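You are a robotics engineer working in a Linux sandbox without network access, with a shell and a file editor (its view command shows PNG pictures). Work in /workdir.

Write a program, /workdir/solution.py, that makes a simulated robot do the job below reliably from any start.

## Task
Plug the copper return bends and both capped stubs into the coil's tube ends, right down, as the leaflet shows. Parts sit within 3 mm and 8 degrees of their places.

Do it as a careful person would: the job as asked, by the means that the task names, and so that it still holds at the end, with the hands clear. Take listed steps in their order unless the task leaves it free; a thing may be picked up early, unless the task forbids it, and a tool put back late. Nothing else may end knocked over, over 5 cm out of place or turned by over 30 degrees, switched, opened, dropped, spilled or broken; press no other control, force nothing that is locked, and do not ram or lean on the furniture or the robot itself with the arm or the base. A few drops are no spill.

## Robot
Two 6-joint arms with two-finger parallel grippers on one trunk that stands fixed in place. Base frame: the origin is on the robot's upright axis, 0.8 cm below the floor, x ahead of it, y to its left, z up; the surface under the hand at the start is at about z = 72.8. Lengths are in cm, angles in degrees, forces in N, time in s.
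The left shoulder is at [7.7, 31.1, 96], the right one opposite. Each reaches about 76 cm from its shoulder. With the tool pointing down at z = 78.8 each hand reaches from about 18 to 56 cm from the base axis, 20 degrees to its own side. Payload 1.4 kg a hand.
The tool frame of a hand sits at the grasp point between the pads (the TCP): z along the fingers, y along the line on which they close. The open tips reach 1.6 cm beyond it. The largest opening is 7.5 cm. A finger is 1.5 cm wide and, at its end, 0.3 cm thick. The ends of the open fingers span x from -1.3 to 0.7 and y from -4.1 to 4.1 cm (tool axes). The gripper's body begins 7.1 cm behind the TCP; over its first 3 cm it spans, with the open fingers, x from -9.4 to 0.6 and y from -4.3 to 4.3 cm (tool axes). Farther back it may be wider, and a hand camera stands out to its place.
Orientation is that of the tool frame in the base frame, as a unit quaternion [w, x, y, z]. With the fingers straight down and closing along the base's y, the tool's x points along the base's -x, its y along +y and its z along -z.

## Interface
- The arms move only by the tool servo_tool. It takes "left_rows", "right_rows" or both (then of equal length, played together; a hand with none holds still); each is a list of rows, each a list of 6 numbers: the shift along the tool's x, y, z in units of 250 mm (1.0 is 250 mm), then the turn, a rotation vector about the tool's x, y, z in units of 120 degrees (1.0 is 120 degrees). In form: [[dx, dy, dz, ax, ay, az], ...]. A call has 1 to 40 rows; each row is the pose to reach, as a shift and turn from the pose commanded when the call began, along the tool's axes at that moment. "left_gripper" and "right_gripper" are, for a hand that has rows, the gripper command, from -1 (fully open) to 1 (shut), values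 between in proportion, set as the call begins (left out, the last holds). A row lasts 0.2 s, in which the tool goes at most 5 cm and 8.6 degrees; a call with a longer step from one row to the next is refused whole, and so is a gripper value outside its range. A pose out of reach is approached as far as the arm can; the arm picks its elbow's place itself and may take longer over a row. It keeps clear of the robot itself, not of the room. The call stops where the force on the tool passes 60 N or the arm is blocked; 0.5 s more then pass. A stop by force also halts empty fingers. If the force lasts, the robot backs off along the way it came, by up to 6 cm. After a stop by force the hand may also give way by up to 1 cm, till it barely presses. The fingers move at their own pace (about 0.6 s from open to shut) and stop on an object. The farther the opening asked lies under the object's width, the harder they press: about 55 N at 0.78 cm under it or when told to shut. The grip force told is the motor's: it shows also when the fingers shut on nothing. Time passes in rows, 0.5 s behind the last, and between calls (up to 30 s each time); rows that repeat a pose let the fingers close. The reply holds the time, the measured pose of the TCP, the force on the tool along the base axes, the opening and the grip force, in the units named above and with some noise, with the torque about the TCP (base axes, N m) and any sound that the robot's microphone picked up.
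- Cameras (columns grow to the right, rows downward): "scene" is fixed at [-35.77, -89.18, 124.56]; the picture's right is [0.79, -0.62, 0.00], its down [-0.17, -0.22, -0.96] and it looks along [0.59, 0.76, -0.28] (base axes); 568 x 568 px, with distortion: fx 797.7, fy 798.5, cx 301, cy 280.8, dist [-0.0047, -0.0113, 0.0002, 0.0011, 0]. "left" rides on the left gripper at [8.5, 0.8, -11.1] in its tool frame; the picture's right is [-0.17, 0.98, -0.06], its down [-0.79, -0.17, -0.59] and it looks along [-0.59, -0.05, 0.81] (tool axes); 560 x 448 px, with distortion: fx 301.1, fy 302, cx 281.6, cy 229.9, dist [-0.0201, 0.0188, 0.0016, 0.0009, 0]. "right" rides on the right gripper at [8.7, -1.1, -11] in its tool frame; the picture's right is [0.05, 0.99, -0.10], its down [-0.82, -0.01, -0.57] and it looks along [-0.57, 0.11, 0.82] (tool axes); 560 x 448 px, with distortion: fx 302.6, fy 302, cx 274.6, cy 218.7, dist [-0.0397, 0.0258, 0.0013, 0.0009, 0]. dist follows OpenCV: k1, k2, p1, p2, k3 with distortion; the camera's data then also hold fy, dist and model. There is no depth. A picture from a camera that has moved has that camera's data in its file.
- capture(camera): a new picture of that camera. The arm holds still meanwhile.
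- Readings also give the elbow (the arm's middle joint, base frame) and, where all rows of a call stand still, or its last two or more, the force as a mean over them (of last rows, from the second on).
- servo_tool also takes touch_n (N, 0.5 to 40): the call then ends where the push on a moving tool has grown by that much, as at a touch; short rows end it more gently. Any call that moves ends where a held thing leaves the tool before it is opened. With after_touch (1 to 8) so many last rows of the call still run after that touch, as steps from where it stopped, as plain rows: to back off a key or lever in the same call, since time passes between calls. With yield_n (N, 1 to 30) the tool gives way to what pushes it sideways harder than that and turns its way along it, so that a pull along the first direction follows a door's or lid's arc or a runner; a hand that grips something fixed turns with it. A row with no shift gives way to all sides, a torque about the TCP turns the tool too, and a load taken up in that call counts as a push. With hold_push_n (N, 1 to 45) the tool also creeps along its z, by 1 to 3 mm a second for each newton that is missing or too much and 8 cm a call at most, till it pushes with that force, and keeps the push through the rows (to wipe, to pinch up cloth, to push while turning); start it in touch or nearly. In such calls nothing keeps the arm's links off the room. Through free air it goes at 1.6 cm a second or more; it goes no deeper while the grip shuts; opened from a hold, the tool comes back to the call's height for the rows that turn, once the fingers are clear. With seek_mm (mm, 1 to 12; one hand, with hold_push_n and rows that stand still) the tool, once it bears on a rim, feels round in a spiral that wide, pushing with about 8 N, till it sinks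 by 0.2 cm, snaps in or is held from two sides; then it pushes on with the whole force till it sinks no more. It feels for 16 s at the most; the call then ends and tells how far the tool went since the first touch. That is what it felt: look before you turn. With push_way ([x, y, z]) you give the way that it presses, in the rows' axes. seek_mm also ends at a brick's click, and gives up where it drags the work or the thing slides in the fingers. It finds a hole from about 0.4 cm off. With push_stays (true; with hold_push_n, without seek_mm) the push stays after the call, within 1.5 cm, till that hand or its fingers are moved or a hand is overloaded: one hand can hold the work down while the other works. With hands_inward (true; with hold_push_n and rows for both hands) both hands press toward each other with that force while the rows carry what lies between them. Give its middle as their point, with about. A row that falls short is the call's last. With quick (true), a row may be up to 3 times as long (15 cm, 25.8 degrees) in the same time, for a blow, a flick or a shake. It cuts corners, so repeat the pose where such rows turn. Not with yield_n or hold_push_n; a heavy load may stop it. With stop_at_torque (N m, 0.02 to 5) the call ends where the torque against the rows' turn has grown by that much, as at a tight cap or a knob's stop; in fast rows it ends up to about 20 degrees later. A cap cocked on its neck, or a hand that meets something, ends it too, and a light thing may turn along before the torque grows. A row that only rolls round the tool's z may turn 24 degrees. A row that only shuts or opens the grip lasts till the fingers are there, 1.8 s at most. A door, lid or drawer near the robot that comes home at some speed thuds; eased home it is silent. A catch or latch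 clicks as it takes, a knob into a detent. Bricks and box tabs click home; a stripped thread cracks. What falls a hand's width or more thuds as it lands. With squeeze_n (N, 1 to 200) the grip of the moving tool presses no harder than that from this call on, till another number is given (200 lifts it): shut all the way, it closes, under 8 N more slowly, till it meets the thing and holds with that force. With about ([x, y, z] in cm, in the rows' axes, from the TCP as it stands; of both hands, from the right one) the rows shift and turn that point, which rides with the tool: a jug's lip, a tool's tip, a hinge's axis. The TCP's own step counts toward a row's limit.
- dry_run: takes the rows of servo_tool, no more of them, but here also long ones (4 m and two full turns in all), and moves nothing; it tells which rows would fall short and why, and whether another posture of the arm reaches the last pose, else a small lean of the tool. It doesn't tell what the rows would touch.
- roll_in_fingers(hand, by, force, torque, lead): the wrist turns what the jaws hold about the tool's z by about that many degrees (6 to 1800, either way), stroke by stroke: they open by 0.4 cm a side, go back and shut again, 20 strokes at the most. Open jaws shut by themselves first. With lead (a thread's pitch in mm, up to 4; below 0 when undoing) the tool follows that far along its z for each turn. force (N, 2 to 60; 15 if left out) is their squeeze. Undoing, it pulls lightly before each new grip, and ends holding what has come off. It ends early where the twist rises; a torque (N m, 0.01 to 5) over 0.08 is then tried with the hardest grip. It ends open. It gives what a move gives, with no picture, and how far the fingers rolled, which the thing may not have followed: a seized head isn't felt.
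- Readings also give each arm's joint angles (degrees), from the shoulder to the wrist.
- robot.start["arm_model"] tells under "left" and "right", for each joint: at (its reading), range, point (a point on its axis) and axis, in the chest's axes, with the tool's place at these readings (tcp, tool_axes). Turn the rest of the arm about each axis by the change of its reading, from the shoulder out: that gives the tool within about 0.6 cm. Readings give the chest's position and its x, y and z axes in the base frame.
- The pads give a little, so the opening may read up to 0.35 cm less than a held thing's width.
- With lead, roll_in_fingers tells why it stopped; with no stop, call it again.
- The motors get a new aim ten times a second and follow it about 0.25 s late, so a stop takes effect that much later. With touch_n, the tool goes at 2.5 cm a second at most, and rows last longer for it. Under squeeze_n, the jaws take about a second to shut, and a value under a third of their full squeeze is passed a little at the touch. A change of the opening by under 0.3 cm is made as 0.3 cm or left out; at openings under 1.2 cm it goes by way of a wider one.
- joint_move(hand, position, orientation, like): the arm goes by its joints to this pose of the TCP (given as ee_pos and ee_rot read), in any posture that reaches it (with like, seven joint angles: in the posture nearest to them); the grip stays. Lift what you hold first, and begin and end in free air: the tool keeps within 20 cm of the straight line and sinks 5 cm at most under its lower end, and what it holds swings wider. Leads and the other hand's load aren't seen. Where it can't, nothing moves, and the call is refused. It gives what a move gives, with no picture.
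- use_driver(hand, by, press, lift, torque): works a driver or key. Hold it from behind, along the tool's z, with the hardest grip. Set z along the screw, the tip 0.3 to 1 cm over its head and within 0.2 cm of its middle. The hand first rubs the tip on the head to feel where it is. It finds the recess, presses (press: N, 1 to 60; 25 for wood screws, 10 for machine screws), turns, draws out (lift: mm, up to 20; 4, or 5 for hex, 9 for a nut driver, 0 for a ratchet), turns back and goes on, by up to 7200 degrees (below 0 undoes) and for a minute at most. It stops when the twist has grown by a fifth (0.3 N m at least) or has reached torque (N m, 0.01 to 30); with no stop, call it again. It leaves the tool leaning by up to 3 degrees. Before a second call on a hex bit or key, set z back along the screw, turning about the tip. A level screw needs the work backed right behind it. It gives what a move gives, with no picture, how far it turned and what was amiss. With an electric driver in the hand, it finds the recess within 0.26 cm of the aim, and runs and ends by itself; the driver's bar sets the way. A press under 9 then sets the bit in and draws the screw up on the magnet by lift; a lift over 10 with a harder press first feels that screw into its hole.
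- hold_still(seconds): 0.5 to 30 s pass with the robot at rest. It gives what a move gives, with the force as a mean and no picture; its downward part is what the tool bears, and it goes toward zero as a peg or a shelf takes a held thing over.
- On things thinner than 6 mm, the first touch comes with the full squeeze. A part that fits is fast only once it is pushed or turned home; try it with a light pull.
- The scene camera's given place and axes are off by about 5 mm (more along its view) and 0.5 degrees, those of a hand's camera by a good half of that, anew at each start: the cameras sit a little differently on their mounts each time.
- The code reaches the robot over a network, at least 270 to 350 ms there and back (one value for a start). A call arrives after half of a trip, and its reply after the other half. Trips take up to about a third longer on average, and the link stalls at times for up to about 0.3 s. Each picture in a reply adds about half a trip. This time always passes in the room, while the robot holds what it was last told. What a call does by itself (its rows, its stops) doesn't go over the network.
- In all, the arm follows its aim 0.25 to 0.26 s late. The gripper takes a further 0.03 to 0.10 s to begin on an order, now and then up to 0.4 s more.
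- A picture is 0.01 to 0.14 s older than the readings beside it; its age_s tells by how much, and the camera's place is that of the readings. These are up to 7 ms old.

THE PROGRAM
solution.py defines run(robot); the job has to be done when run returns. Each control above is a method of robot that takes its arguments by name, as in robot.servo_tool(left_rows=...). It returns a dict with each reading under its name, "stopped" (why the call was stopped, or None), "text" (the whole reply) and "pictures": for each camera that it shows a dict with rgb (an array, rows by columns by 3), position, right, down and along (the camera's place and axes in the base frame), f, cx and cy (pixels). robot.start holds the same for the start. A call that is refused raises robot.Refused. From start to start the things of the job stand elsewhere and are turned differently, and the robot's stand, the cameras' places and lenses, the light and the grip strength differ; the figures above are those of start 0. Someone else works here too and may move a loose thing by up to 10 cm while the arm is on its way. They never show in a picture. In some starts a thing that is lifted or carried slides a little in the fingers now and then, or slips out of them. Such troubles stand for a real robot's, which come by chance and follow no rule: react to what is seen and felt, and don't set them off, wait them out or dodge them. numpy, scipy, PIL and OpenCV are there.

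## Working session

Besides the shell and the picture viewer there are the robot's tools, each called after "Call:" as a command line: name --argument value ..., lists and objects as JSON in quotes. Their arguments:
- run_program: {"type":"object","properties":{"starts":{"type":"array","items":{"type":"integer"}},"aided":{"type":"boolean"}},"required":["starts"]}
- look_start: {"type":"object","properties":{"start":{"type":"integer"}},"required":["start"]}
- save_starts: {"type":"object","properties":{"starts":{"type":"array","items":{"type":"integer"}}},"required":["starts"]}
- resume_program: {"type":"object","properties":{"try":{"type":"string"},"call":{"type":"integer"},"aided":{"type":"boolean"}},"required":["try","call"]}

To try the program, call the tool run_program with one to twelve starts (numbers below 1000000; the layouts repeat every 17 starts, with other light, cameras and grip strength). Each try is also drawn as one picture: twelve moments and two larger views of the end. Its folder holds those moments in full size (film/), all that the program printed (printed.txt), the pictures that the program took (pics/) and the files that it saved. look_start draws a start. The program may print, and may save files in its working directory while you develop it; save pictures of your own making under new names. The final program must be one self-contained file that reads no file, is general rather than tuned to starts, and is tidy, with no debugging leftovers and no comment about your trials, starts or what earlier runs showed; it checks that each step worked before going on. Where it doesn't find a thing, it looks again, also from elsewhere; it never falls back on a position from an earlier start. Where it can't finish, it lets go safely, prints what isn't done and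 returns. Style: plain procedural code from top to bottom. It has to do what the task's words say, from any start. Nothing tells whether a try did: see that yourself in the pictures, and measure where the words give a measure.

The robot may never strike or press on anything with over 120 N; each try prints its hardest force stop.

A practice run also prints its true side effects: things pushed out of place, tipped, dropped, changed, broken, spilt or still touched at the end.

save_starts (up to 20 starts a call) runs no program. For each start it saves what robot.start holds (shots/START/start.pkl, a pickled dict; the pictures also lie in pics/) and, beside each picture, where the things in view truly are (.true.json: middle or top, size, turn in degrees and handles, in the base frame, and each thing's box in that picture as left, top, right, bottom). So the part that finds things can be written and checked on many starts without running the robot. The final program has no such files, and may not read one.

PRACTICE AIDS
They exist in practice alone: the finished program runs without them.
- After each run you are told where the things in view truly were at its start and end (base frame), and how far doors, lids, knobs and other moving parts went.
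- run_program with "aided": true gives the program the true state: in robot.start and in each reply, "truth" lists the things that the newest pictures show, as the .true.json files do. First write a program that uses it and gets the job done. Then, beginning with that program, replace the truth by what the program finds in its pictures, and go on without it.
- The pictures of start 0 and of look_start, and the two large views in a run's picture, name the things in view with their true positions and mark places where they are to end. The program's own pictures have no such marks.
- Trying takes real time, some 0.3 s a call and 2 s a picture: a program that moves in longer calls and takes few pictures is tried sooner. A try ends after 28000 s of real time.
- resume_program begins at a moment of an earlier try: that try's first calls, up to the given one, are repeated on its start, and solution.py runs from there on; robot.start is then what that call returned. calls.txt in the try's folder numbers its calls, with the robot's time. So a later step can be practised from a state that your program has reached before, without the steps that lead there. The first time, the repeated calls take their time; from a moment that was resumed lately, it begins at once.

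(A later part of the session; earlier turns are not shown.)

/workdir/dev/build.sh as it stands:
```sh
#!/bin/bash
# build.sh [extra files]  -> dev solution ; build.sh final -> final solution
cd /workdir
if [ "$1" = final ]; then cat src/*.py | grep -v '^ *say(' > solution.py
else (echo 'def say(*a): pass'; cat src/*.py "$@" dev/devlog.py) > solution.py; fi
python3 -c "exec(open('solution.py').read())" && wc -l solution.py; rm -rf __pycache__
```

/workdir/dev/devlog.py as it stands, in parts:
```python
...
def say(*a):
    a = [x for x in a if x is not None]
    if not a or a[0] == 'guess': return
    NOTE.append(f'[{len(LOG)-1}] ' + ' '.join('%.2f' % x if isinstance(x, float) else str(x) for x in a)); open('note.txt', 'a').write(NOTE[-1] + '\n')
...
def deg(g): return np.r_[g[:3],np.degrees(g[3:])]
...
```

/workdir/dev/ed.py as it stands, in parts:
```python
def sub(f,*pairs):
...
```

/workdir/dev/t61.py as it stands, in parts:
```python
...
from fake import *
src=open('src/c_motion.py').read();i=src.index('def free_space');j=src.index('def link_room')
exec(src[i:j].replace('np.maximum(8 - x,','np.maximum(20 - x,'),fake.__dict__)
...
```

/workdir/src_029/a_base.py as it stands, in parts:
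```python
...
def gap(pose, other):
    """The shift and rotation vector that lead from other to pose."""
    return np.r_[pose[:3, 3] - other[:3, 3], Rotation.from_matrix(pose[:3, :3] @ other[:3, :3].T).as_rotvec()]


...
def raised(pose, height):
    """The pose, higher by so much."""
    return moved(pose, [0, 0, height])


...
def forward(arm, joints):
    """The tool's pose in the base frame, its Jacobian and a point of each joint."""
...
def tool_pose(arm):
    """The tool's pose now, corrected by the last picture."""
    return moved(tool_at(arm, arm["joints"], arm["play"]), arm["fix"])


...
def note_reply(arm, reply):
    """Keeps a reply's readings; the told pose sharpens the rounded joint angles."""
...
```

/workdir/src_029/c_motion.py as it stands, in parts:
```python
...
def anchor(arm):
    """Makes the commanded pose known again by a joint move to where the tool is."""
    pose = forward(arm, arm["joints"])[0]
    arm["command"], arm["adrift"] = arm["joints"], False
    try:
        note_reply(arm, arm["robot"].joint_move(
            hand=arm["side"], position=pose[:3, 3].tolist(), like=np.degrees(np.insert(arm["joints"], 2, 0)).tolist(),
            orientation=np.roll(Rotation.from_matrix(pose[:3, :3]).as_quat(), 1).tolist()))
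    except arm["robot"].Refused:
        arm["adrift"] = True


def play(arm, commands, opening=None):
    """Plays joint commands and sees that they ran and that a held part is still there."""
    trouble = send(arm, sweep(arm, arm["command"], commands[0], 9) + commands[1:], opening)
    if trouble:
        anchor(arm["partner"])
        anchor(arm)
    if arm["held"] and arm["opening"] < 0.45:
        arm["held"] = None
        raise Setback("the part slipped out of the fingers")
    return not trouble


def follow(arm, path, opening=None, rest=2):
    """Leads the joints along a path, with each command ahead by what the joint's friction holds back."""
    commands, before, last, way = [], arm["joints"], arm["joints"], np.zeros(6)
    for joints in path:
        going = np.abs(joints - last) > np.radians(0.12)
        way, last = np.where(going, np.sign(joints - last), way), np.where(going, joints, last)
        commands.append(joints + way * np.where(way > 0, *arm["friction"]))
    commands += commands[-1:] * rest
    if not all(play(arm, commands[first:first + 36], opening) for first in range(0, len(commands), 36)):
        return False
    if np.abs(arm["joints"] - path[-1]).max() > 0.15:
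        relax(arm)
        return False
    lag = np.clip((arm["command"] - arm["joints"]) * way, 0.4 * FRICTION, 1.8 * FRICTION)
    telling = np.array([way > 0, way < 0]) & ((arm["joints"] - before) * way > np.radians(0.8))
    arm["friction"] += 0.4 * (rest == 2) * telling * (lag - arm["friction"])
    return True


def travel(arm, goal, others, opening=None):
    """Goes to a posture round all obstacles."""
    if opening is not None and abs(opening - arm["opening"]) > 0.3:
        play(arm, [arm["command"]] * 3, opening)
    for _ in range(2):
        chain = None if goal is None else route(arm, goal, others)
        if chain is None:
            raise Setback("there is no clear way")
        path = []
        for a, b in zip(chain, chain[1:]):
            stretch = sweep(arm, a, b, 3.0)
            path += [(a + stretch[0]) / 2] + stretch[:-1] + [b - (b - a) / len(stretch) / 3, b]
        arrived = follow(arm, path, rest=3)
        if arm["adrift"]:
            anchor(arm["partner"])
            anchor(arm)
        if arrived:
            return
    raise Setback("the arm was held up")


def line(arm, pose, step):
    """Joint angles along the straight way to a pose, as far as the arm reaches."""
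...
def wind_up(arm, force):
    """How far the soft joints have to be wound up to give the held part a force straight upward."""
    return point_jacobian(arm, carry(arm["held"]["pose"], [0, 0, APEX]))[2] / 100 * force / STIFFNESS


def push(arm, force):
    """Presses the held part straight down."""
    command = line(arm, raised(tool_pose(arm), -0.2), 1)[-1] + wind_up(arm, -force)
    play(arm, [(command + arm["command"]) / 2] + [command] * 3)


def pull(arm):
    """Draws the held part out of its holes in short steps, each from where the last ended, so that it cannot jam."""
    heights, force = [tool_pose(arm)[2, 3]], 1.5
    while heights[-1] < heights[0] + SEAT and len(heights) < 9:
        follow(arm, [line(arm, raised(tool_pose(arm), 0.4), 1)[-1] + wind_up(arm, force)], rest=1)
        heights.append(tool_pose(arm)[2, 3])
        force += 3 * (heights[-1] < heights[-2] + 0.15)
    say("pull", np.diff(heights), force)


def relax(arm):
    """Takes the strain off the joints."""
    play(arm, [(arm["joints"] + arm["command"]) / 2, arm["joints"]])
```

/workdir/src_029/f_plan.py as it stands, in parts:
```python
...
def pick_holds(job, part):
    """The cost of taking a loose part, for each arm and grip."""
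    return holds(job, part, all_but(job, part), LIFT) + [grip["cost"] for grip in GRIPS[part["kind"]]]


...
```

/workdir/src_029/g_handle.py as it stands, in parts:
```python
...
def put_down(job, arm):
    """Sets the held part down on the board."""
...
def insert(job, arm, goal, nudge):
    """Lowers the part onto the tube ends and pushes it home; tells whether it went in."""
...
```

```bash
cd /workdir && cat dev/ed.py && cat > /tmp/e1.py <<'EOF'
import sys; sys.path.insert(0,'dev')
from ed import sub
sub('src/c_motion.py',
('''    pose = forward(arm, arm["joints"])[0]
    arm["command"], arm["adrift"] = arm["joints"], False
    try:
        note_reply(arm, arm["robot"].joint_move(
            hand=arm["side"], position=pose[:3, 3].tolist(), like=np.degrees(np.insert(arm["joints"], 2, 0)).tolist(),
            orientation=np.roll(Rotation.from_matrix(pose[:3, :3]).as_quat(), 1).tolist()))
    except arm["robot"].Refused:
        arm["adrift"] = True
''','''    for each in (arm["partner"], arm):
        joints, pose = each["joints"], forward(each, each["joints"])[0]
        try:
            note_reply(each, arm["robot"].joint_move(
                hand=each["side"], position=pose[:3, 3].tolist(), like=np.degrees(np.insert(joints, 2, 0)).tolist(),
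                orientation=np.roll(Rotation.from_matrix(pose[:3, :3]).as_quat(), 1).tolist()))
            each["command"], each["adrift"] = joints, False
        except arm["robot"].Refused:
            each["adrift"] = True
'''),
('"""Makes the commanded pose known again by a joint move to where the tool is."""','"""Makes the commanded poses of both arms known again by joint moves to where the tools are."""'),
('''    if trouble:
        anchor(arm["partner"])
        anchor(arm)
''','''    if trouble:
        arm["command"], arm["partner"]["command"] = arm["joints"], arm["partner"]["joints"]
        anchor(arm)
'''),
('''        if arm["adrift"]:
            anchor(arm["partner"])
            anchor(arm)
''','''        if arm["adrift"]:
            anchor(arm)
'''),
('''def follow(arm, path, opening=None, rest=2):
    """Leads the joints along a path, with each command ahead by what the joint's friction holds back."""
    commands, before, last, way = [], arm["joints"], arm["joints"], np.zeros(6)
    for joints in path:
        going = np.abs(joints - last) > np.radians(0.12)
        way, last = np.where(going, np.sign(joints - last), way), np.where(going, joints, last)
        commands.append(joints + way * np.where(way > 0, *arm["friction"]))
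    commands += commands[-1:] * rest
''','''def ahead(arm, path):
    """Commands for a path, each of them ahead by what the joints' friction holds back."""
    commands, last, way = [], arm["joints"], np.zeros(6)
    for joints in path:
        going = np.abs(joints - last) > np.radians(0.12)
        way, last = np.where(going, np.sign(joints - last), way), np.where(going, joints, last)
        commands.append(joints + way * np.where(way > 0, *arm["friction"]))
    return commands


def follow(arm, path, opening=None, rest=2):
    """Leads the joints along a path and learns their friction from it; tells whether the tool arrived."""
    commands, before = ahead(arm, path + path[-1:] * rest), arm["joints"]
'''),
('''    if np.abs(arm["joints"] - path[-1]).max() > 0.15:
        relax(arm)
        return False
''','''    miss = gap(forward(arm, path[-1])[0], forward(arm, arm["joints"])[0])
    say("MISS" if norm(miss[:3]) > 1.5 else None, deg(miss) if norm(miss[:3]) > 1.5 else None)
    if norm(miss[:3]) > 2.8 or norm(miss[3:]) > 0.15:
        anchor(arm)
        relax(arm)
        return False
    way = np.sign(commands[-1] - path[-1])
'''),
('''    """Presses the held part straight down."""
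    command = line(arm, raised(tool_pose(arm), -0.2), 1)[-1] + wind_up(arm, -force)
    play(arm, [(command + arm["command"]) / 2] + [command] * 3)
''','''    """Presses the held part straight down and eases off again."""
    joints, wound = line(arm, raised(tool_pose(arm), -0.2), 1)[-1], wind_up(arm, -force)
    rising = list(np.linspace(0, 1, 2 + force // 7)[1:])
    play(arm, [joints + share * wound for share in rising + [1] * 4 + rising[::-1] + [1 / force]])
    relax(arm)
'''),
('''        follow(arm, [line(arm, raised(tool_pose(arm), 0.4), 1)[-1] + wind_up(arm, force)], rest=1)
''','''        play(arm, [ahead(arm, line(arm, raised(tool_pose(arm), 0.4), 1))[-1] + wind_up(arm, force)] * 2)
'''),
('''and len(heights) < 9:''','''and len(heights) < 14:'''),
('''        force += 3 * (heights[-1] < heights[-2] + 0.15)''','''        force += 1.2 * (heights[-1] < heights[-2] + 0.08)'''),
)
sub('src/g_handle.py',('''            push(arm, force)
            relax(arm)
''','''            push(arm, force)
'''))
EOF
python3 /tmp/e1.py && grep -n "rest=\|follow(" src/*.py && cat > dev/pulltest.py <<'EOF'


class Done(Exception): pass
def plug(job, arm, seat):
    put_down(job, arm)
    job["loose"][-1]["doubt"] = 40
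    job["seated"].append(seat)
    for p in job["loose"]:
        if p["kind"] == "bend" and abs(abs(p["pose"][1, 3]) - 23) > 1: p["doubt"] = 40
    if all(p["doubt"] > 30 for p in job["loose"] if p["kind"] == "bend"): raise Done()
_choose = choose
def choose(job, chance):
    job2 = dict(job, loose=[dict(p, kind="bend") if 0 else p for p in job["loose"]])
    keep_ = [p for p in job["loose"] if p["doubt"] < 30]
    for p in keep_:
        if p["kind"] == "bend": pick_holds(job, p)
    return _choose(dict(job, loose=keep_), chance)
EOF
dev/build.sh dev/pulltest.py
```

```text
def sub(f,*pairs):
    s=open('/workdir/src/'+f).read()
    for a,b in pairs:
        if isinstance(a,tuple):
            i=s.index(a[0]);a=s[i:s.index(a[1],i) if a[1] else None]
        assert s.count(a)==1,(s.count(a),a)
        s=s.replace(a,b)
    open('/workdir/src/'+f,'w').write(s)
1934 solution.pyTraceback (most recent call last):
  File "/tmp/e1.py", line 3, in <module>
    sub('src/c_motion.py',
    ~~~^^^^^^^^^^^^^^^^^^^
    ('''    pose = forward(arm, arm["joints"])[0]
    ^^^^^^^^^^^^^^^^^^^^^^^^^^^^^^^^^^^^^^^^^^^^^
    ...<77 lines>...
    ('''        force += 3 * (heights[-1] < heights[-2] + 0.15)''','''        force += 1.2 * (heights[-1] < heights[-2] + 0.08)'''),
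    ^^^^^^^^^^^^^^^^^^^^^^^^^^^^^^^^^^^^^^^^^^^^^^^^^^^^^^^^^^^^^^^^^^^^^^^^^^^^^^^^^^^^^^^^^^^^^^^^^^^^^^^^^^^^^^^^^^^^^^^^^^^^^^^^
    )
    ^
  File "/workdir/dev/ed.py", line 2, in sub
    s=open('/workdir/src/'+f).read()
      ~~~~^^^^^^^^^^^^^^^^^^^
FileNotFoundError: [Errno 2] No such file or directory: '/workdir/src/src/c_motion.py'
cat: dev/pulltest.py: No such file or directory
```

Call:
run_program --starts '[130,101,128,73,124,28]'

```text
start 130: the program ran to its end; ended at 1316 s after 660 calls; force stops 0; side effects: none; picture: runs/031_start130/film.png
truly, at the start (base frame, cm): return bend middle [50.2, 9.0, 75.0], turned 81.0 degrees; return bend middle [52.7, 24.2, 75.0], turned 84.0 degrees; return bend middle [57.6, 23.6, 75.0], turned 84.0 degrees; return bend middle [62.4, 23.1, 75.0], turned 84.0 degrees; return bend middle [49.4, -18.9, 75.0], turned 165.0 degrees; return bend middle [49.9, -32.1, 72.8], turned 20.0 degrees; return bend middle [57.2, -24.7, 75.0], turned 84.0 degrees; yellow capped inlet stub middle [42.9, -15.7, 76.7], turned -33.0 degrees; blue capped outlet stub middle [37.9, -22.7, 75.8], turned 102.0 degrees; evaporator coil middle [57.4, -0.5, 79.6], turned -96.0 degrees; coil job board middle [52.5, 0.0, 73.2], turned -96.0 degrees
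truly, at the end (base frame, cm): return bend middle [55.1, -6.8, 86.8], turned 84.0 degrees; return bend middle [55.9, 0.6, 86.8], turned 84.0 degrees; return bend middle [59.7, 5.8, 86.8], turned 84.0 degrees; return bend middle [58.9, -1.6, 86.8], turned 84.0 degrees; return bend middle [56.0, -13.5, 86.8], turned 144.0 degrees; return bend middle [56.7, 8.0, 86.8], turned 84.0 degrees; return bend middle [58.1, -9.1, 86.8], turned 84.0 degrees; yellow capped inlet stub middle [57.3, 13.6, 88.6], turned 12.0 degrees; blue capped outlet stub middle [60.3, 11.4, 88.6], turned 164.0 degrees; sponge middle [61.8, -47.3, 73.8]
truly, parts that move: degreaser spray trigger turns from 0 (shut) to 20 (open) degrees: -0 at the start, -0 to -0 on the way, -0 at the end; long nose pliers handle turns from 0 (shut) to 35 (open) degrees: -0 at the start, -0 to -0 on the way, -0 at the end; bench scale tare button slides from 0 (shut) to 2 (open) mm: -0 at the start, -0 to -0 on the way, -0 at the end
Setback with 5 parts in: the part sits badly in the fingers.
Setback with 5 parts in: the part sits badly in the fingers.
9 of 9 parts are in place.
calls 661 real 1764 cpu 156

start 101: the program ran to its end; ended at 1236 s after 626 calls; force stops 0; side effects: none; picture: runs/031_start101/film.png
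truly, at the start (base frame, cm): return bend middle [42.5, 8.1, 73.8], turned 114.0 degrees; return bend middle [50.4, 20.4, 73.8], turned 84.0 degrees; return bend middle [55.1, 19.9, 73.8], turned 84.0 degrees; return bend middle [45.4, -26.1, 73.8], turned 84.0 degrees; return bend middle [52.5, -34.3, 72.9], turned 176.0 degrees; return bend middle [54.9, -27.1, 73.8], turned 84.0 degrees; yellow capped inlet stub middle [41.9, -18.6, 75.4], turned 43.0 degrees; blue capped outlet stub middle [38.2, -23.0, 75.4], turned 20.0 degrees
truly, at the end (base frame, cm): return bend middle [57.3, 2.5, 85.3], turned 84.0 degrees; return bend middle [54.3, 4.6, 85.3], turned 83.0 degrees; return bend middle [53.6, -2.6, 85.3], turned 85.0 degrees; return bend middle [56.5, -4.7, 85.3], turned 84.0 degrees; return bend middle [55.7, -12.0, 85.3], turned 84.0 degrees; return bend middle [53.6, -16.3, 85.3], turned 144.0 degrees; return bend middle [52.8, -9.8, 85.3], turned 84.0 degrees; yellow capped inlet stub middle [54.9, 10.1, 87.0], turned 87.0 degrees; blue capped outlet stub middle [57.9, 7.9, 87.0], turned 21.0 degrees; sponge middle [61.9, -52.8, 72.7]; degreaser spray trigger middle [74.0, -44.9, 93.6], turned to -0.0 degrees (shut 0.0, open 20.0)
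truly, parts that move: degreaser spray trigger turns from 0 (shut) to 20 (open) degrees: -0 at the start, -0 to -0 on the way, -0 at the end; long nose pliers handle turns from 0 (shut) to 35 (open) degrees: -0 at the start, -0 to -0 on the way, -0 at the end; bench scale tare button slides from 0 (shut) to 2 (open) mm: -0 at the start, -0 to -0 on the way, -0 at the end
Setback with 0 parts in: the part sits badly in the fingers.
Setback with 1 parts in: the part sits badly in the fingers.
9 of 9 parts are in place.
calls 627 real 1613 cpu 149

start 128: the program ran to its end; ended at 1093 s after 554 calls; force stops 0; side effects: none; picture: runs/031_start128/film.png
truly, at the start (base frame, cm): return bend middle [44.6, 8.5, 74.1], turned 91.0 degrees; return bend middle [52.9, 20.4, 74.1], turned 84.0 degrees; return bend middle [57.6, 19.9, 74.1], turned 84.0 degrees; return bend middle [62.3, 19.4, 74.1], turned 84.0 degrees; return bend middle [48.0, -25.8, 74.1], turned 84.0 degrees; return bend middle [52.1, -32.2, 73.7], turned -52.0 degrees; return bend middle [57.4, -26.8, 74.1], turned 84.0 degrees; yellow capped inlet stub middle [41.4, -21.4, 75.7], turned 25.0 degrees; blue capped outlet stub middle [40.5, -31.9, 74.9], turned 112.0 degrees
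truly, at the end (base frame, cm): return bend middle [58.2, -11.7, 85.5], turned 84.0 degrees; return bend middle [56.8, 4.8, 85.5], turned 84.0 degrees; return bend middle [59.7, 2.7, 85.5], turned 84.0 degrees; return bend middle [56.0, -2.4, 85.5], turned 84.0 degrees; return bend middle [55.2, -9.6, 85.5], turned 84.0 degrees; return bend middle [56.1, -16.0, 85.5], turned -36.0 degrees; return bend middle [58.9, -4.5, 85.5], turned 84.0 degrees; yellow capped inlet stub middle [57.4, 10.2, 87.2], turned 55.0 degrees; blue capped outlet stub middle [60.3, 8.1, 87.2], turned 100.0 degrees; sponge middle [64.9, -51.8, 73.0]
truly, parts that move: long nose pliers handle turns from 0 (shut) to 35 (open) degrees: -0 at the start, -0 to -0 on the way, -0 at the end; degreaser spray trigger turns from 0 (shut) to 20 (open) degrees: -0 at the start, -0 to -0 on the way, -0 at the end
Setback with 6 parts in: a grip missed its part.
9 of 9 parts are in place.
calls 555 real 1331 cpu 120

start 73: the program ran to its end; ended at 2491 s after 1035 calls; force stops 0; side effects: none; picture: runs/031_start73/film.png
truly, at the start (base frame, cm): return bend middle [41.4, 30.1, 74.2], turned 75.0 degrees; return bend middle [45.3, 29.8, 74.2], turned -59.0 degrees; return bend middle [51.5, 39.0, 74.2], turned 94.0 degrees; return bend middle [56.2, 39.3, 74.2], turned 94.0 degrees; return bend middle [51.6, -15.1, 73.4], turned -84.0 degrees; return bend middle [55.1, -7.2, 74.2], turned 94.0 degrees; return bend middle [61.0, -14.4, 73.4], turned 137.0 degrees; yellow capped inlet stub middle [43.2, -6.7, 75.9], turned -177.0 degrees; blue capped outlet stub middle [43.6, -12.8, 75.9], turned -17.0 degrees; evaporator coil middle [55.6, 16.0, 78.6], turned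 -86.0 degrees; coil job board middle [50.9, 15.7, 72.5], turned -86.0 degrees
truly, at the end (base frame, cm): return bend middle [53.5, 24.0, 85.6], turned 94.0 degrees; return bend middle [57.9, 8.0, 85.6], turned -85.0 degrees; return bend middle [57.3, 15.2, 85.6], turned -86.0 degrees; return bend middle [54.1, 16.8, 85.6], turned -86.0 degrees; return bend middle [54.6, 9.6, 85.6], turned 94.0 degrees; return bend middle [56.8, 22.4, 85.6], turned 94.0 degrees; return bend middle [56.7, 3.4, 85.6], turned 154.0 degrees; yellow capped inlet stub middle [53.1, 29.4, 87.3], turned -129.0 degrees; blue capped outlet stub middle [56.4, 27.8, 87.3], turned 46.0 degrees; paint brush middle [64.7, 43.4, 72.4], turned -85.0 degrees
truly, parts that move: degreaser spray trigger turns from 0 (shut) to 20 (open) degrees: -0 at the start, -0 to -0 on the way, -0 at the end; long nose pliers handle turns from 0 (shut) to 35 (open) degrees: 0 at the start, 0 to 0 on the way, 0 at the end
Setback with 0 parts in: the part sits badly in the fingers.
Setback with 0 parts in: the part slipped out of the fingers.
Setback with 0 parts in: the part sits badly in the fingers.
Setback with 2 parts in: a grip missed its part.
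Setback with 2 parts in: a grip missed its part.
Setback with 3 parts in: the part sits badly in the fingers.
Setback with 4 parts in: the part sits badly in the fingers.
Setback with 4 parts in: the part slipped out of the fingers.
Setback with 4 parts in: the part sits badly in the fingers.
Setback with 5 parts in: the part slipped out of the fingers.
9 of 9 parts are in place.
calls 1036 real 2888 cpu 457

start 124: the program ran to its end; ended at 923 s after 488 calls; force stops 0; side effects: none; picture: runs/031_start124/film.png
truly, at the start (base frame, cm): return bend middle [41.4, 30.1, 74.2], turned 75.0 degrees; return bend middle [45.3, 29.8, 74.2], turned -59.0 degrees; return bend middle [51.5, 39.0, 74.2], turned 94.0 degrees; return bend middle [56.2, 39.3, 74.2], turned 94.0 degrees; return bend middle [51.6, -15.1, 73.4], turned -84.0 degrees; return bend middle [55.1, -7.2, 74.2], turned 94.0 degrees; return bend middle [61.0, -14.4, 73.4], turned 137.0 degrees; yellow capped inlet stub middle [43.2, -6.7, 75.9], turned -177.0 degrees; blue capped outlet stub middle [43.6, -12.8, 75.9], turned -17.0 degrees; evaporator coil middle [55.6, 16.0, 78.6], turned -86.0 degrees; coil job board middle [50.9, 15.7, 72.5], turned -86.0 degrees
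truly, at the end (base frame, cm): return bend middle [56.7, 22.5, 85.6], turned 94.0 degrees; return bend middle [57.3, 15.3, 85.6], turned -86.0 degrees; return bend middle [53.5, 24.0, 85.6], turned 94.0 degrees; return bend middle [54.0, 16.8, 85.6], turned 94.0 degrees; return bend middle [54.6, 9.6, 85.6], turned -86.0 degrees; return bend middle [57.8, 8.1, 85.6], turned 95.0 degrees; return bend middle [56.6, 3.5, 85.6], turned 154.0 degrees; yellow capped inlet stub middle [53.0, 29.4, 87.3], turned -131.0 degrees; blue capped outlet stub middle [56.3, 27.9, 87.3], turned 28.0 degrees; paint brush middle [64.7, 43.4, 72.4], turned -85.0 degrees
truly, parts that move: long nose pliers handle turns from 0 (shut) to 35 (open) degrees: 0 at the start, 0 to 0 on the way, 0 at the end; degreaser spray trigger turns from 0 (shut) to 20 (open) degrees: -0 at the start, -0 to -0 on the way, -0 at the end
9 of 9 parts are in place.
calls 489 real 1236 cpu 125

start 28: the program ran to its end; ended at 873 s after 485 calls; force stops 0; side effects: none; picture: runs/031_start28/film.png
truly, at the start (base frame, cm): return bend middle [50.2, 9.0, 75.0], turned 81.0 degrees; return bend middle [52.7, 24.2, 75.0], turned 84.0 degrees; return bend middle [57.6, 23.6, 75.0], turned 84.0 degrees; return bend middle [62.4, 23.1, 75.0], turned 84.0 degrees; return bend middle [49.4, -18.9, 75.0], turned 165.0 degrees; return bend middle [50.7, -32.1, 72.8], turned 17.0 degrees; return bend middle [57.2, -24.7, 75.0], turned 84.0 degrees; yellow capped inlet stub middle [42.9, -15.7, 76.7], turned -33.0 degrees; blue capped outlet stub middle [37.9, -22.7, 75.8], turned 102.0 degrees
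truly, at the end (base frame, cm): return bend middle [55.0, -6.8, 86.8], turned 84.0 degrees; return bend middle [55.9, 0.6, 86.8], turned 83.0 degrees; return bend middle [59.7, 5.8, 86.8], turned 84.0 degrees; return bend middle [58.9, -1.6, 86.8], turned 84.0 degrees; return bend middle [56.0, -13.5, 86.8], turned 144.0 degrees; return bend middle [56.7, 8.0, 86.8], turned 84.0 degrees; return bend middle [58.1, -9.0, 86.8], turned 84.0 degrees; yellow capped inlet stub middle [57.3, 13.6, 88.6], turned 13.0 degrees; blue capped outlet stub middle [60.3, 11.4, 88.6], turned 166.0 degrees; sponge middle [61.8, -47.3, 73.8]
truly, parts that move: long nose pliers handle turns from 0 (shut) to 35 (open) degrees: -0 at the start, -0 to -0 on the way, -0 at the end; degreaser spray trigger turns from 0 (shut) to 20 (open) degrees: -0 at the start, -0 to -0 on the way, -0 at the end
9 of 9 parts are in place.
calls 486 real 1189 cpu 117
```

```bash
cd /workdir && sed -i "s#sub('src/#sub('#" /tmp/e1.py && python3 /tmp/e1.py && grep -n "rest=\|follow(" src/*.py; cat > dev/pulltest.py <<'EOF'


class Done(Exception): pass
def plug(job, arm, seat):
    put_down(job, arm)
    job["loose"][-1]["doubt"] = 40
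    job["seated"].append(seat)
    for p in job["loose"]:
        if p["kind"] == "bend" and abs(abs(p["pose"][1, 3]) - 23) > 1: p["doubt"] = 40
    if all(p["doubt"] > 30 for p in job["loose"] if p["kind"] == "bend"): raise Done()
EOF
dev/build.sh dev/pulltest.py; grep -h " pull " runs/031_*/note.txt | awk '$NF>2' | cut -c1-90; grep -B4 "sits badly" runs/031_*/note.txt | grep -v "near\|trim" | cut -c6-170
```

```text
src/c_motion.py:220:def follow(arm, path, opening=None, rest=2):
src/c_motion.py:250:        arrived = follow(arm, path, rest=3)
src/c_motion.py:271:    if not follow(arm, line(arm, pose, 0.6), opening):
1954 solution.py
[91] pull [0.08 0.16 0.04 0.64 4.35] 7.50
[289] pull [0.1  2.93] 4.50
[177] pull [0.19 0.03 0.64 3.22] 4.50
[219] pull [0.13 2.71] 4.50
[89] pull [0.03 0.61 2.4 ] 4.50
[128] pull [0.06 0.64 2.59] 4.50
[253] pull [0.12 2.47] 4.50
[90] pull [0.08 0.66 3.08] 4.50
[140] pull [0.02 3.03] 4.50
[185] pull [0.02 0.45 2.33] 4.50
[92] pull [0.09 0.15 0.21 0.18 0.12 5.85] 7.50
[137] pull [0.04 0.21 0.23 0.33 3.36] 4.50
[176] pull [0.09 0.52 2.38] 4.50
[94] pull [0.17 0.09 0.53 1.96] 4.50
[162] pull [0.16 0.04 0.09 0.07 0.1  0.12 1.31] 16.50
[230] pull [0.09 0.17 0.08 5.65] 7.50
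031_start101/note.txt-[86] grip 1.14 [ 0.02 -0.01 -0.05 -0.14  0.13 -0.02]
031_start101/note.txt-[91] pull [0.08 0.16 0.04 0.64 4.35] 7.50
031_start101/note.txt-[95] track right -0.12 0.08 0.25 0.91 False
031_start101/note.txt-[97] held [  1.25   0.12   0.04   1.91 -21.72   0.5 ] 0.98 [(0.91, 264), (0.92, 380)]
031_start101/note.txt:[97] SETBACK the part sits badly in the fingers

031_start101/note.txt-[219] grip 1.12 [-0.08  0.1  -0.18  0.21  0.04  0.18]
031_start101/note.txt-[222] pull [0.42 0.46 0.35] 1.50
031_start101/note.txt-[227] track left 0.04 0.01 -0.03 0.90 False
031_start101/note.txt-[229] held [  1.29  -0.05  -0.07  -1.03 -22.11  -0.01] 0.94 [(0.91, 360), (0.95, 273)]
031_start101/note.txt:[229] SETBACK the part sits badly in the fingers

031_start130/note.txt-[339] grip 1.15 [-0.09  0.09 -0.09  0.45 -0.   -0.28]
031_start130/note.txt-[341] pull [1.08 1.2 ] 1.50
031_start130/note.txt-[346] track left 0.01 -0.07 0.03 0.87 False
031_start130/note.txt-[348] held [  1.31  -0.07  -0.13  -0.84 -22.65   0.77] 1.00 [(0.87, 342), (0.86, 187)]
031_start130/note.txt:[348] SETBACK the part sits badly in the fingers

031_start130/note.txt-[408] grip 1.18 [-0.05  0.06 -0.1   0.22  0.    0.03]
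031_start130/note.txt-[410] pull [0.69 0.92] 1.50
031_start130/note.txt-[414] track left 0.01 -0.06 0.02 0.86 False
031_start130/note.txt-[416] held [  1.29  -0.01  -0.04  -0.58 -22.97   0.54] 0.99 [(0.85, 338), (0.85, 190)]
031_start130/note.txt:[416] SETBACK the part sits badly in the fingers

031_start73/note.txt-[90] grip 1.26 [-0.05  0.05 -0.18 -0.26 -0.09 -0.16]
031_start73/note.txt-[94] pull [0.17 0.09 0.53 1.96] 4.50
031_start73/note.txt-[98] track right -0.01 0.11 -0.08 0.78 False
031_start73/note.txt-[100] held [  1.34  -0.54   0.3   -7.61 -26.18  -0.47] 0.93 [(0.84, 262), (0.8, 423)]
031_start73/note.txt:[100] SETBACK the part sits badly in the fingers

031_start73/note.txt-[154] grip 1.26 [ 0.09  0.28 -0.01 -0.42  0.08  1.17]
031_start73/note.txt-[162] pull [0.16 0.04 0.09 0.07 0.1  0.12 1.31] 16.50
031_start73/note.txt-[166] track right -0.15 0.08 0.08 0.78 False
031_start73/note.txt-[168] held [  1.42   0.22   0.36   1.54 -29.24   1.05] 0.97 [(0.84, 252), (0.79, 420)]
031_start73/note.txt:[168] SETBACK the part sits badly in the fingers

031_start73/note.txt-[524] grip 1.17 [ 0.3  -0.09  0.27 -0.56  0.21  0.14]
031_start73/note.txt-[528] track right -0.26 0.22 0.11 0.82 False
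031_start73/note.txt-[530] held [ -0.4   -0.41   0.19 -13.46   5.91  -9.24] 0.95 [(0.87, 143), (0.82, 378)]
031_start73/note.txt:[530] SETBACK the part sits badly in the fingers

031_start73/note.txt-[630] grip 1.23 [ 0.36  0.04  0.07 -0.05  0.32 -0.19]
031_start73/note.txt-[635] track left 0.04 -0.07 0.14 0.78 False
031_start73/note.txt-[637] held [ -0.29  -0.44   0.21 -10.32   0.74   0.6 ] 0.99 [(0.79, 270), (0.89, 209)]
031_start73/note.txt:[637] SETBACK the part sits badly in the fingers

031_start73/note.txt-[696] grip 1.14 [ 0.1  -0.12  0.17  0.04 -0.43 -0.03]
031_start73/note.txt-[700] track left 0.08 -0.10 0.11 0.83 False
031_start73/note.txt-[702] held [-0.13 -0.31  0.13 -6.11  0.11  0.88] 0.98 [(0.81, 266), (0.86, 184)]
031_start73/note.txt:[702] SETBACK the part sits badly in the fingers
```

Call:
run_program --starts '[130,101,128,73,124,28]'

```text
start 130: the program ran to its end; ended at 418 s after 174 calls; force stops 0; side effects: none; picture: runs/032_start130/film.png
truly, at the start (base frame, cm): return bend middle [50.2, 9.0, 75.0], turned 81.0 degrees; return bend middle [52.7, 24.2, 75.0], turned 84.0 degrees; return bend middle [57.6, 23.6, 75.0], turned 84.0 degrees; return bend middle [62.4, 23.1, 75.0], turned 84.0 degrees; return bend middle [49.4, -18.9, 75.0], turned 165.0 degrees; return bend middle [49.9, -32.1, 72.8], turned 20.0 degrees; return bend middle [57.2, -24.7, 75.0], turned 84.0 degrees; yellow capped inlet stub middle [42.9, -15.7, 76.7], turned -33.0 degrees; blue capped outlet stub middle [37.9, -22.7, 75.8], turned 102.0 degrees; evaporator coil middle [57.4, -0.5, 79.6], turned -96.0 degrees; coil job board middle [52.5, 0.0, 73.2], turned -96.0 degrees
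truly, at the end (base frame, cm): return bend middle [50.2, 9.0, 75.0], turned 81.0 degrees; return bend middle [45.2, 4.1, 73.7], turned 65.0 degrees; return bend middle [49.7, 17.1, 75.0], turned 121.0 degrees; return bend middle [47.7, -0.8, 75.0], turned 73.0 degrees; return bend middle [49.4, -18.9, 75.0], turned 165.0 degrees; return bend middle [49.9, -32.1, 72.8], turned 20.0 degrees; return bend middle [46.9, -8.2, 75.0], turned 35.0 degrees; yellow capped inlet stub middle [42.9, -15.7, 76.7], turned -33.0 degrees; blue capped outlet stub middle [37.9, -22.7, 75.8], turned 102.0 degrees; coil job board middle [52.5, 0.0, 73.2], turned -96.0 degrees; evaporator coil middle [57.4, -0.5, 79.6], turned -96.0 degrees; paint brush middle [71.4, 24.6, 73.1], turned -90.0 degrees; coil leaflet middle [72.4, -15.8, 85.4], turned -96.0 degrees; wire brush middle [80.8, 20.9, 74.1], turned -93.0 degrees; long nose pliers handle middle [84.5, -4.5, 73.0], turned to -0.0 degrees (shut 0.0, open 35.0); sponge middle [61.8, -47.3, 73.8]
truly, parts that move: degreaser spray trigger turns from 0 (shut) to 20 (open) degrees: -0 at the start, -0 to -0 on the way, -0 at the end; long nose pliers handle turns from 0 (shut) to 35 (open) degrees: -0 at the start, -0 to -0 on the way, -0 at the end; bench scale tare button slides from 0 (shut) to 2 (open) mm: -0 at the start, -0 to -0 on the way, -0 at the end
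Traceback (most recent call last):
  File "solution.py", line 1932, in run
    try: _run(Spy(robot))
         ~~~~^^^^^^^^^^^^
  File "solution.py", line 1882, in run
    work(job, 2 * max(0, setbacks.count(len(job["seated"])) - 0.5))
    ~~~~^^^^^^^^^^^^^^^^^^^^^^^^^^^^^^^^^^^^^^^^^^^^^^^^^^^^^^^^^^^
  File "solution.py", line 1844, in work
    plug(job, arm, open_seats(job)[0])
    ~~~~^^^^^^^^^^^^^^^^^^^^^^^^^^^^^^
  File "solution.py", line 1901, in plug
    if all(p["doubt"] > 30 for p in job["loose"] if p["kind"] == "bend"): raise Done()
                                                                          ^^^^^^^^^^^^
<run_path>.Done

calls 175 real 558 cpu 93

start 101: the program ran to its end; ended at 491 s after 208 calls; force stops 0; side effects: none; picture: runs/032_start101/film.png
truly, at the start (base frame, cm): return bend middle [42.5, 8.1, 73.8], turned 114.0 degrees; return bend middle [50.4, 20.4, 73.8], turned 84.0 degrees; return bend middle [55.1, 19.9, 73.8], turned 84.0 degrees; return bend middle [45.4, -26.1, 73.8], turned 84.0 degrees; return bend middle [52.5, -34.3, 72.9], turned 176.0 degrees; return bend middle [54.9, -27.1, 73.8], turned 84.0 degrees; yellow capped inlet stub middle [41.9, -18.6, 75.4], turned 43.0 degrees; blue capped outlet stub middle [38.2, -23.0, 75.4], turned 20.0 degrees
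truly, at the end (base frame, cm): return bend middle [42.7, -10.0, 72.5], turned 98.0 degrees; return bend middle [44.3, 7.2, 73.8], turned 72.0 degrees; return bend middle [47.3, 12.5, 72.5], turned 83.0 degrees; return bend middle [42.7, -14.2, 73.8], turned 120.0 degrees; return bend middle [46.2, 0.4, 73.8], turned 70.0 degrees; return bend middle [52.5, -34.3, 72.9], turned 176.0 degrees; return bend middle [45.5, -4.1, 73.8], turned -9.0 degrees; yellow capped inlet stub middle [41.9, -18.6, 75.4], turned 43.0 degrees; blue capped outlet stub middle [38.2, -23.0, 75.4], turned 20.0 degrees; coil job board middle [50.3, -3.1, 72.0], turned -96.0 degrees; evaporator coil middle [55.0, -3.6, 78.3], turned -96.0 degrees; coil leaflet middle [70.2, -18.8, 84.3], turned -96.0 degrees; paint brush middle [68.6, 21.7, 71.9], turned -91.0 degrees; wire brush middle [78.1, 17.0, 73.0], turned -96.0 degrees; long nose pliers handle middle [84.7, -13.2, 71.8], turned to -0.0 degrees (shut 0.0, open 35.0)
truly, parts that move: degreaser spray trigger turns from 0 (shut) to 20 (open) degrees: -0 at the start, -0 to -0 on the way, -0 at the end; long nose pliers handle turns from 0 (shut) to 35 (open) degrees: -0 at the start, -0 to -0 on the way, -0 at the end; bench scale tare button slides from 0 (shut) to 2 (open) mm: -0 at the start, -0 to -0 on the way, -0 at the end
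Traceback (most recent call last):
  File "solution.py", line 1932, in run
    try: _run(Spy(robot))
         ~~~~^^^^^^^^^^^^
  File "solution.py", line 1882, in run
    work(job, 2 * max(0, setbacks.count(len(job["seated"])) - 0.5))
    ~~~~^^^^^^^^^^^^^^^^^^^^^^^^^^^^^^^^^^^^^^^^^^^^^^^^^^^^^^^^^^^
  File "solution.py", line 1844, in work
    plug(job, arm, open_seats(job)[0])
    ~~~~^^^^^^^^^^^^^^^^^^^^^^^^^^^^^^
  File "solution.py", line 1901, in plug
    if all(p["doubt"] > 30 for p in job["loose"] if p["kind"] == "bend"): raise Done()
                                                                          ^^^^^^^^^^^^
<run_path>.Done

calls 209 real 635 cpu 96

start 128: the program ran to its end; ended at 491 s after 208 calls; force stops 0; side effects: none; picture: runs/032_start128/film.png
truly, at the start (base frame, cm): return bend middle [44.6, 8.5, 74.1], turned 91.0 degrees; return bend middle [52.9, 20.4, 74.1], turned 84.0 degrees; return bend middle [57.6, 19.9, 74.1], turned 84.0 degrees; return bend middle [62.3, 19.4, 74.1], turned 84.0 degrees; return bend middle [48.0, -25.8, 74.1], turned 84.0 degrees; return bend middle [52.1, -32.2, 73.7], turned -52.0 degrees; return bend middle [57.4, -26.8, 74.1], turned 84.0 degrees; yellow capped inlet stub middle [41.4, -21.4, 75.7], turned 25.0 degrees; blue capped outlet stub middle [40.5, -31.9, 74.9], turned 112.0 degrees
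truly, at the end (base frame, cm): return bend middle [44.6, 8.5, 74.1], turned 91.0 degrees; return bend middle [48.8, 2.9, 74.1], turned 95.0 degrees; return bend middle [50.2, 12.7, 74.1], turned 87.0 degrees; return bend middle [48.1, -4.2, 74.1], turned 97.0 degrees; return bend middle [47.3, -17.3, 74.1], turned 72.0 degrees; return bend middle [47.8, -10.9, 74.1], turned 36.0 degrees; yellow capped inlet stub middle [41.4, -21.4, 75.7], turned 25.0 degrees; blue capped outlet stub middle [40.5, -31.9, 74.9], turned 112.0 degrees; coil job board middle [52.8, -2.9, 72.3], turned -96.0 degrees; evaporator coil middle [57.5, -3.4, 78.5], turned -96.0 degrees; coil leaflet middle [72.7, -18.6, 84.6], turned -96.0 degrees; long nose pliers handle middle [84.0, -9.2, 72.4], turned to -0.0 degrees (shut 0.0, open 35.0); long nose pliers middle [86.3, -11.5, 72.2], turned -93.0 degrees
truly, parts that move: long nose pliers handle turns from 0 (shut) to 35 (open) degrees: -0 at the start, -0 to -0 on the way, -0 at the end
Traceback (most recent call last):
  File "solution.py", line 1932, in run
    try: _run(Spy(robot))
         ~~~~^^^^^^^^^^^^
  File "solution.py", line 1882, in run
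    work(job, 2 * max(0, setbacks.count(len(job["seated"])) - 0.5))
    ~~~~^^^^^^^^^^^^^^^^^^^^^^^^^^^^^^^^^^^^^^^^^^^^^^^^^^^^^^^^^^^
  File "solution.py", line 1844, in work
    plug(job, arm, open_seats(job)[0])
    ~~~~^^^^^^^^^^^^^^^^^^^^^^^^^^^^^^
  File "solution.py", line 1901, in plug
    if all(p["doubt"] > 30 for p in job["loose"] if p["kind"] == "bend"): raise Done()
                                                                          ^^^^^^^^^^^^
<run_path>.Done

calls 209 real 588 cpu 89

start 73: the program ran to its end; ended at 586 s after 230 calls; force stops 0; side effects: none; picture: runs/032_start73/film.png
truly, at the start (base frame, cm): return bend middle [41.4, 30.1, 74.2], turned 75.0 degrees; return bend middle [45.3, 29.8, 74.2], turned -59.0 degrees; return bend middle [51.5, 39.0, 74.2], turned 94.0 degrees; return bend middle [56.2, 39.3, 74.2], turned 94.0 degrees; return bend middle [51.6, -15.1, 73.4], turned -84.0 degrees; return bend middle [55.1, -7.2, 74.2], turned 94.0 degrees; return bend middle [61.0, -14.4, 73.4], turned 137.0 degrees; yellow capped inlet stub middle [43.2, -6.7, 75.9], turned -177.0 degrees; blue capped outlet stub middle [43.6, -12.8, 75.9], turned -17.0 degrees; evaporator coil middle [55.6, 16.0, 78.6], turned -86.0 degrees; coil job board middle [50.9, 15.7, 72.5], turned -86.0 degrees
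truly, at the end (base frame, cm): return bend middle [41.5, 30.1, 74.2], turned 75.0 degrees; return bend middle [45.1, 30.2, 74.2], turned -72.0 degrees; return bend middle [45.0, 4.3, 74.2], turned 69.0 degrees; return bend middle [43.5, 20.5, 73.0], turned 92.0 degrees; return bend middle [51.6, -15.1, 73.4], turned -84.0 degrees; return bend middle [46.8, 11.6, 74.2], turned 132.0 degrees; return bend middle [61.0, -14.4, 73.4], turned 137.0 degrees; yellow capped inlet stub middle [43.2, -6.7, 75.9], turned -177.0 degrees; blue capped outlet stub middle [43.7, -12.8, 75.9], turned -17.0 degrees; coil job board middle [51.0, 15.7, 72.5], turned -86.0 degrees; evaporator coil middle [55.7, 16.0, 78.6], turned -86.0 degrees; coil leaflet middle [73.4, 3.9, 84.8], turned -86.0 degrees; sponge middle [70.2, -28.8, 73.1]; paint brush middle [64.7, 43.4, 72.4], turned -85.0 degrees
truly, parts that move: degreaser spray trigger turns from 0 (shut) to 20 (open) degrees: -0 at the start, -0 to -0 on the way, -0 at the end; long nose pliers handle turns from 0 (shut) to 35 (open) degrees: 0 at the start, 0 to 0 on the way, 0 at the end
Setback with 1 parts in: a part is not where it was seen.
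Traceback (most recent call last):
  File "solution.py", line 1932, in run
    try: _run(Spy(robot))
         ~~~~^^^^^^^^^^^^
  File "solution.py", line 1882, in run
    work(job, 2 * max(0, setbacks.count(len(job["seated"])) - 0.5))
    ~~~~^^^^^^^^^^^^^^^^^^^^^^^^^^^^^^^^^^^^^^^^^^^^^^^^^^^^^^^^^^^
  File "solution.py", line 1844, in work
    plug(job, arm, open_seats(job)[0])
    ~~~~^^^^^^^^^^^^^^^^^^^^^^^^^^^^^^
  File "solution.py", line 1901, in plug
    if all(p["doubt"] > 30 for p in job["loose"] if p["kind"] == "bend"): raise Done()
                                                                          ^^^^^^^^^^^^
<run_path>.Done

calls 231 real 715 cpu 127

start 124: the program ran to its end; ended at 393 s after 160 calls; force stops 0; side effects: none; picture: runs/032_start124/film.png
truly, at the start (base frame, cm): return bend middle [41.4, 30.1, 74.2], turned 75.0 degrees; return bend middle [45.3, 29.8, 74.2], turned -59.0 degrees; return bend middle [51.5, 39.0, 74.2], turned 94.0 degrees; return bend middle [56.2, 39.3, 74.2], turned 94.0 degrees; return bend middle [51.6, -15.1, 73.4], turned -84.0 degrees; return bend middle [55.1, -7.2, 74.2], turned 94.0 degrees; return bend middle [61.0, -14.4, 73.4], turned 137.0 degrees; yellow capped inlet stub middle [43.2, -6.7, 75.9], turned -177.0 degrees; blue capped outlet stub middle [43.6, -12.8, 75.9], turned -17.0 degrees; evaporator coil middle [55.6, 16.0, 78.6], turned -86.0 degrees; coil job board middle [50.9, 15.7, 72.5], turned -86.0 degrees
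truly, at the end (base frame, cm): return bend middle [41.6, 30.1, 74.2], turned 75.0 degrees; return bend middle [45.4, 29.8, 74.2], turned -59.0 degrees; return bend middle [45.7, 21.8, 74.2], turned 133.0 degrees; return bend middle [46.8, 1.4, 74.2], turned 71.0 degrees; return bend middle [51.6, -15.1, 73.4], turned -84.0 degrees; return bend middle [46.5, 15.8, 74.2], turned 144.0 degrees; return bend middle [61.0, -14.4, 73.4], turned 137.0 degrees; yellow capped inlet stub middle [43.2, -6.6, 75.9], turned -177.0 degrees; blue capped outlet stub middle [43.7, -12.7, 75.9], turned -17.0 degrees; coil job board middle [51.0, 15.7, 72.5], turned -86.0 degrees; evaporator coil middle [55.7, 16.0, 78.6], turned -86.0 degrees; coil leaflet middle [73.4, 3.9, 84.8], turned -86.0 degrees; sponge middle [70.2, -28.8, 73.1]; funnel middle [88.1, -5.2, 77.9], turned -117.0 degrees; paint brush middle [64.7, 43.4, 72.4], turned -85.0 degrees
truly, parts that move: long nose pliers handle turns from 0 (shut) to 35 (open) degrees: 0 at the start, 0 to 0 on the way, 0 at the end; degreaser spray trigger turns from 0 (shut) to 20 (open) degrees: -0 at the start, -0 to -0 on the way, -0 at the end
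Traceback (most recent call last):
  File "solution.py", line 1932, in run
    try: _run(Spy(robot))
         ~~~~^^^^^^^^^^^^
  File "solution.py", line 1882, in run
    work(job, 2 * max(0, setbacks.count(len(job["seated"])) - 0.5))
    ~~~~^^^^^^^^^^^^^^^^^^^^^^^^^^^^^^^^^^^^^^^^^^^^^^^^^^^^^^^^^^^
  File "solution.py", line 1844, in work
    plug(job, arm, open_seats(job)[0])
    ~~~~^^^^^^^^^^^^^^^^^^^^^^^^^^^^^^
  File "solution.py", line 1901, in plug
    if all(p["doubt"] > 30 for p in job["loose"] if p["kind"] == "bend"): raise Done()
                                                                          ^^^^^^^^^^^^
<run_path>.Done

calls 161 real 521 cpu 95

start 28: the program ran to its end; ended at 395 s after 166 calls; force stops 0; side effects: none; picture: runs/032_start28/film.png
truly, at the start (base frame, cm): return bend middle [50.2, 9.0, 75.0], turned 81.0 degrees; return bend middle [52.7, 24.2, 75.0], turned 84.0 degrees; return bend middle [57.6, 23.6, 75.0], turned 84.0 degrees; return bend middle [62.4, 23.1, 75.0], turned 84.0 degrees; return bend middle [49.4, -18.9, 75.0], turned 165.0 degrees; return bend middle [50.7, -32.1, 72.8], turned 17.0 degrees; return bend middle [57.2, -24.7, 75.0], turned 84.0 degrees; yellow capped inlet stub middle [42.9, -15.7, 76.7], turned -33.0 degrees; blue capped outlet stub middle [37.9, -22.7, 75.8], turned 102.0 degrees
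truly, at the end (base frame, cm): return bend middle [50.2, 9.0, 75.0], turned 81.0 degrees; return bend middle [46.2, 3.6, 75.0], turned 63.0 degrees; return bend middle [49.8, 17.1, 75.0], turned 119.0 degrees; return bend middle [47.7, -0.6, 75.0], turned 75.0 degrees; return bend middle [49.4, -18.9, 75.0], turned 165.0 degrees; return bend middle [50.7, -32.1, 72.8], turned 17.0 degrees; return bend middle [47.0, -8.3, 75.0], turned 36.0 degrees; yellow capped inlet stub middle [42.9, -15.7, 76.7], turned -33.0 degrees; blue capped outlet stub middle [37.9, -22.7, 75.8], turned 102.0 degrees; coil job board middle [52.5, 0.0, 73.2], turned -96.0 degrees; evaporator coil middle [57.4, -0.5, 79.6], turned -96.0 degrees; paint brush middle [71.4, 24.6, 73.1], turned -90.0 degrees; coil leaflet middle [72.4, -15.8, 85.4], turned -96.0 degrees; wire brush middle [80.8, 20.9, 74.1], turned -93.0 degrees; long nose pliers handle middle [84.5, -4.5, 73.0], turned to -0.0 degrees (shut 0.0, open 35.0); sponge middle [61.8, -47.3, 73.8]
truly, parts that move: long nose pliers handle turns from 0 (shut) to 35 (open) degrees: -0 at the start, -0 to -0 on the way, -0 at the end; degreaser spray trigger turns from 0 (shut) to 20 (open) degrees: -0 at the start, -0 to -0 on the way, -0 at the end
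Traceback (most recent call last):
  File "solution.py", line 1932, in run
    try: _run(Spy(robot))
         ~~~~^^^^^^^^^^^^
  File "solution.py", line 1882, in run
    work(job, 2 * max(0, setbacks.count(len(job["seated"])) - 0.5))
    ~~~~^^^^^^^^^^^^^^^^^^^^^^^^^^^^^^^^^^^^^^^^^^^^^^^^^^^^^^^^^^^
  File "solution.py", line 1844, in work
    plug(job, arm, open_seats(job)[0])
    ~~~~^^^^^^^^^^^^^^^^^^^^^^^^^^^^^^
  File "solution.py", line 1901, in plug
    if all(p["doubt"] > 30 for p in job["loose"] if p["kind"] == "bend"): raise Done()
                                                                          ^^^^^^^^^^^^
<run_path>.Done

calls 167 real 515 cpu 94
```

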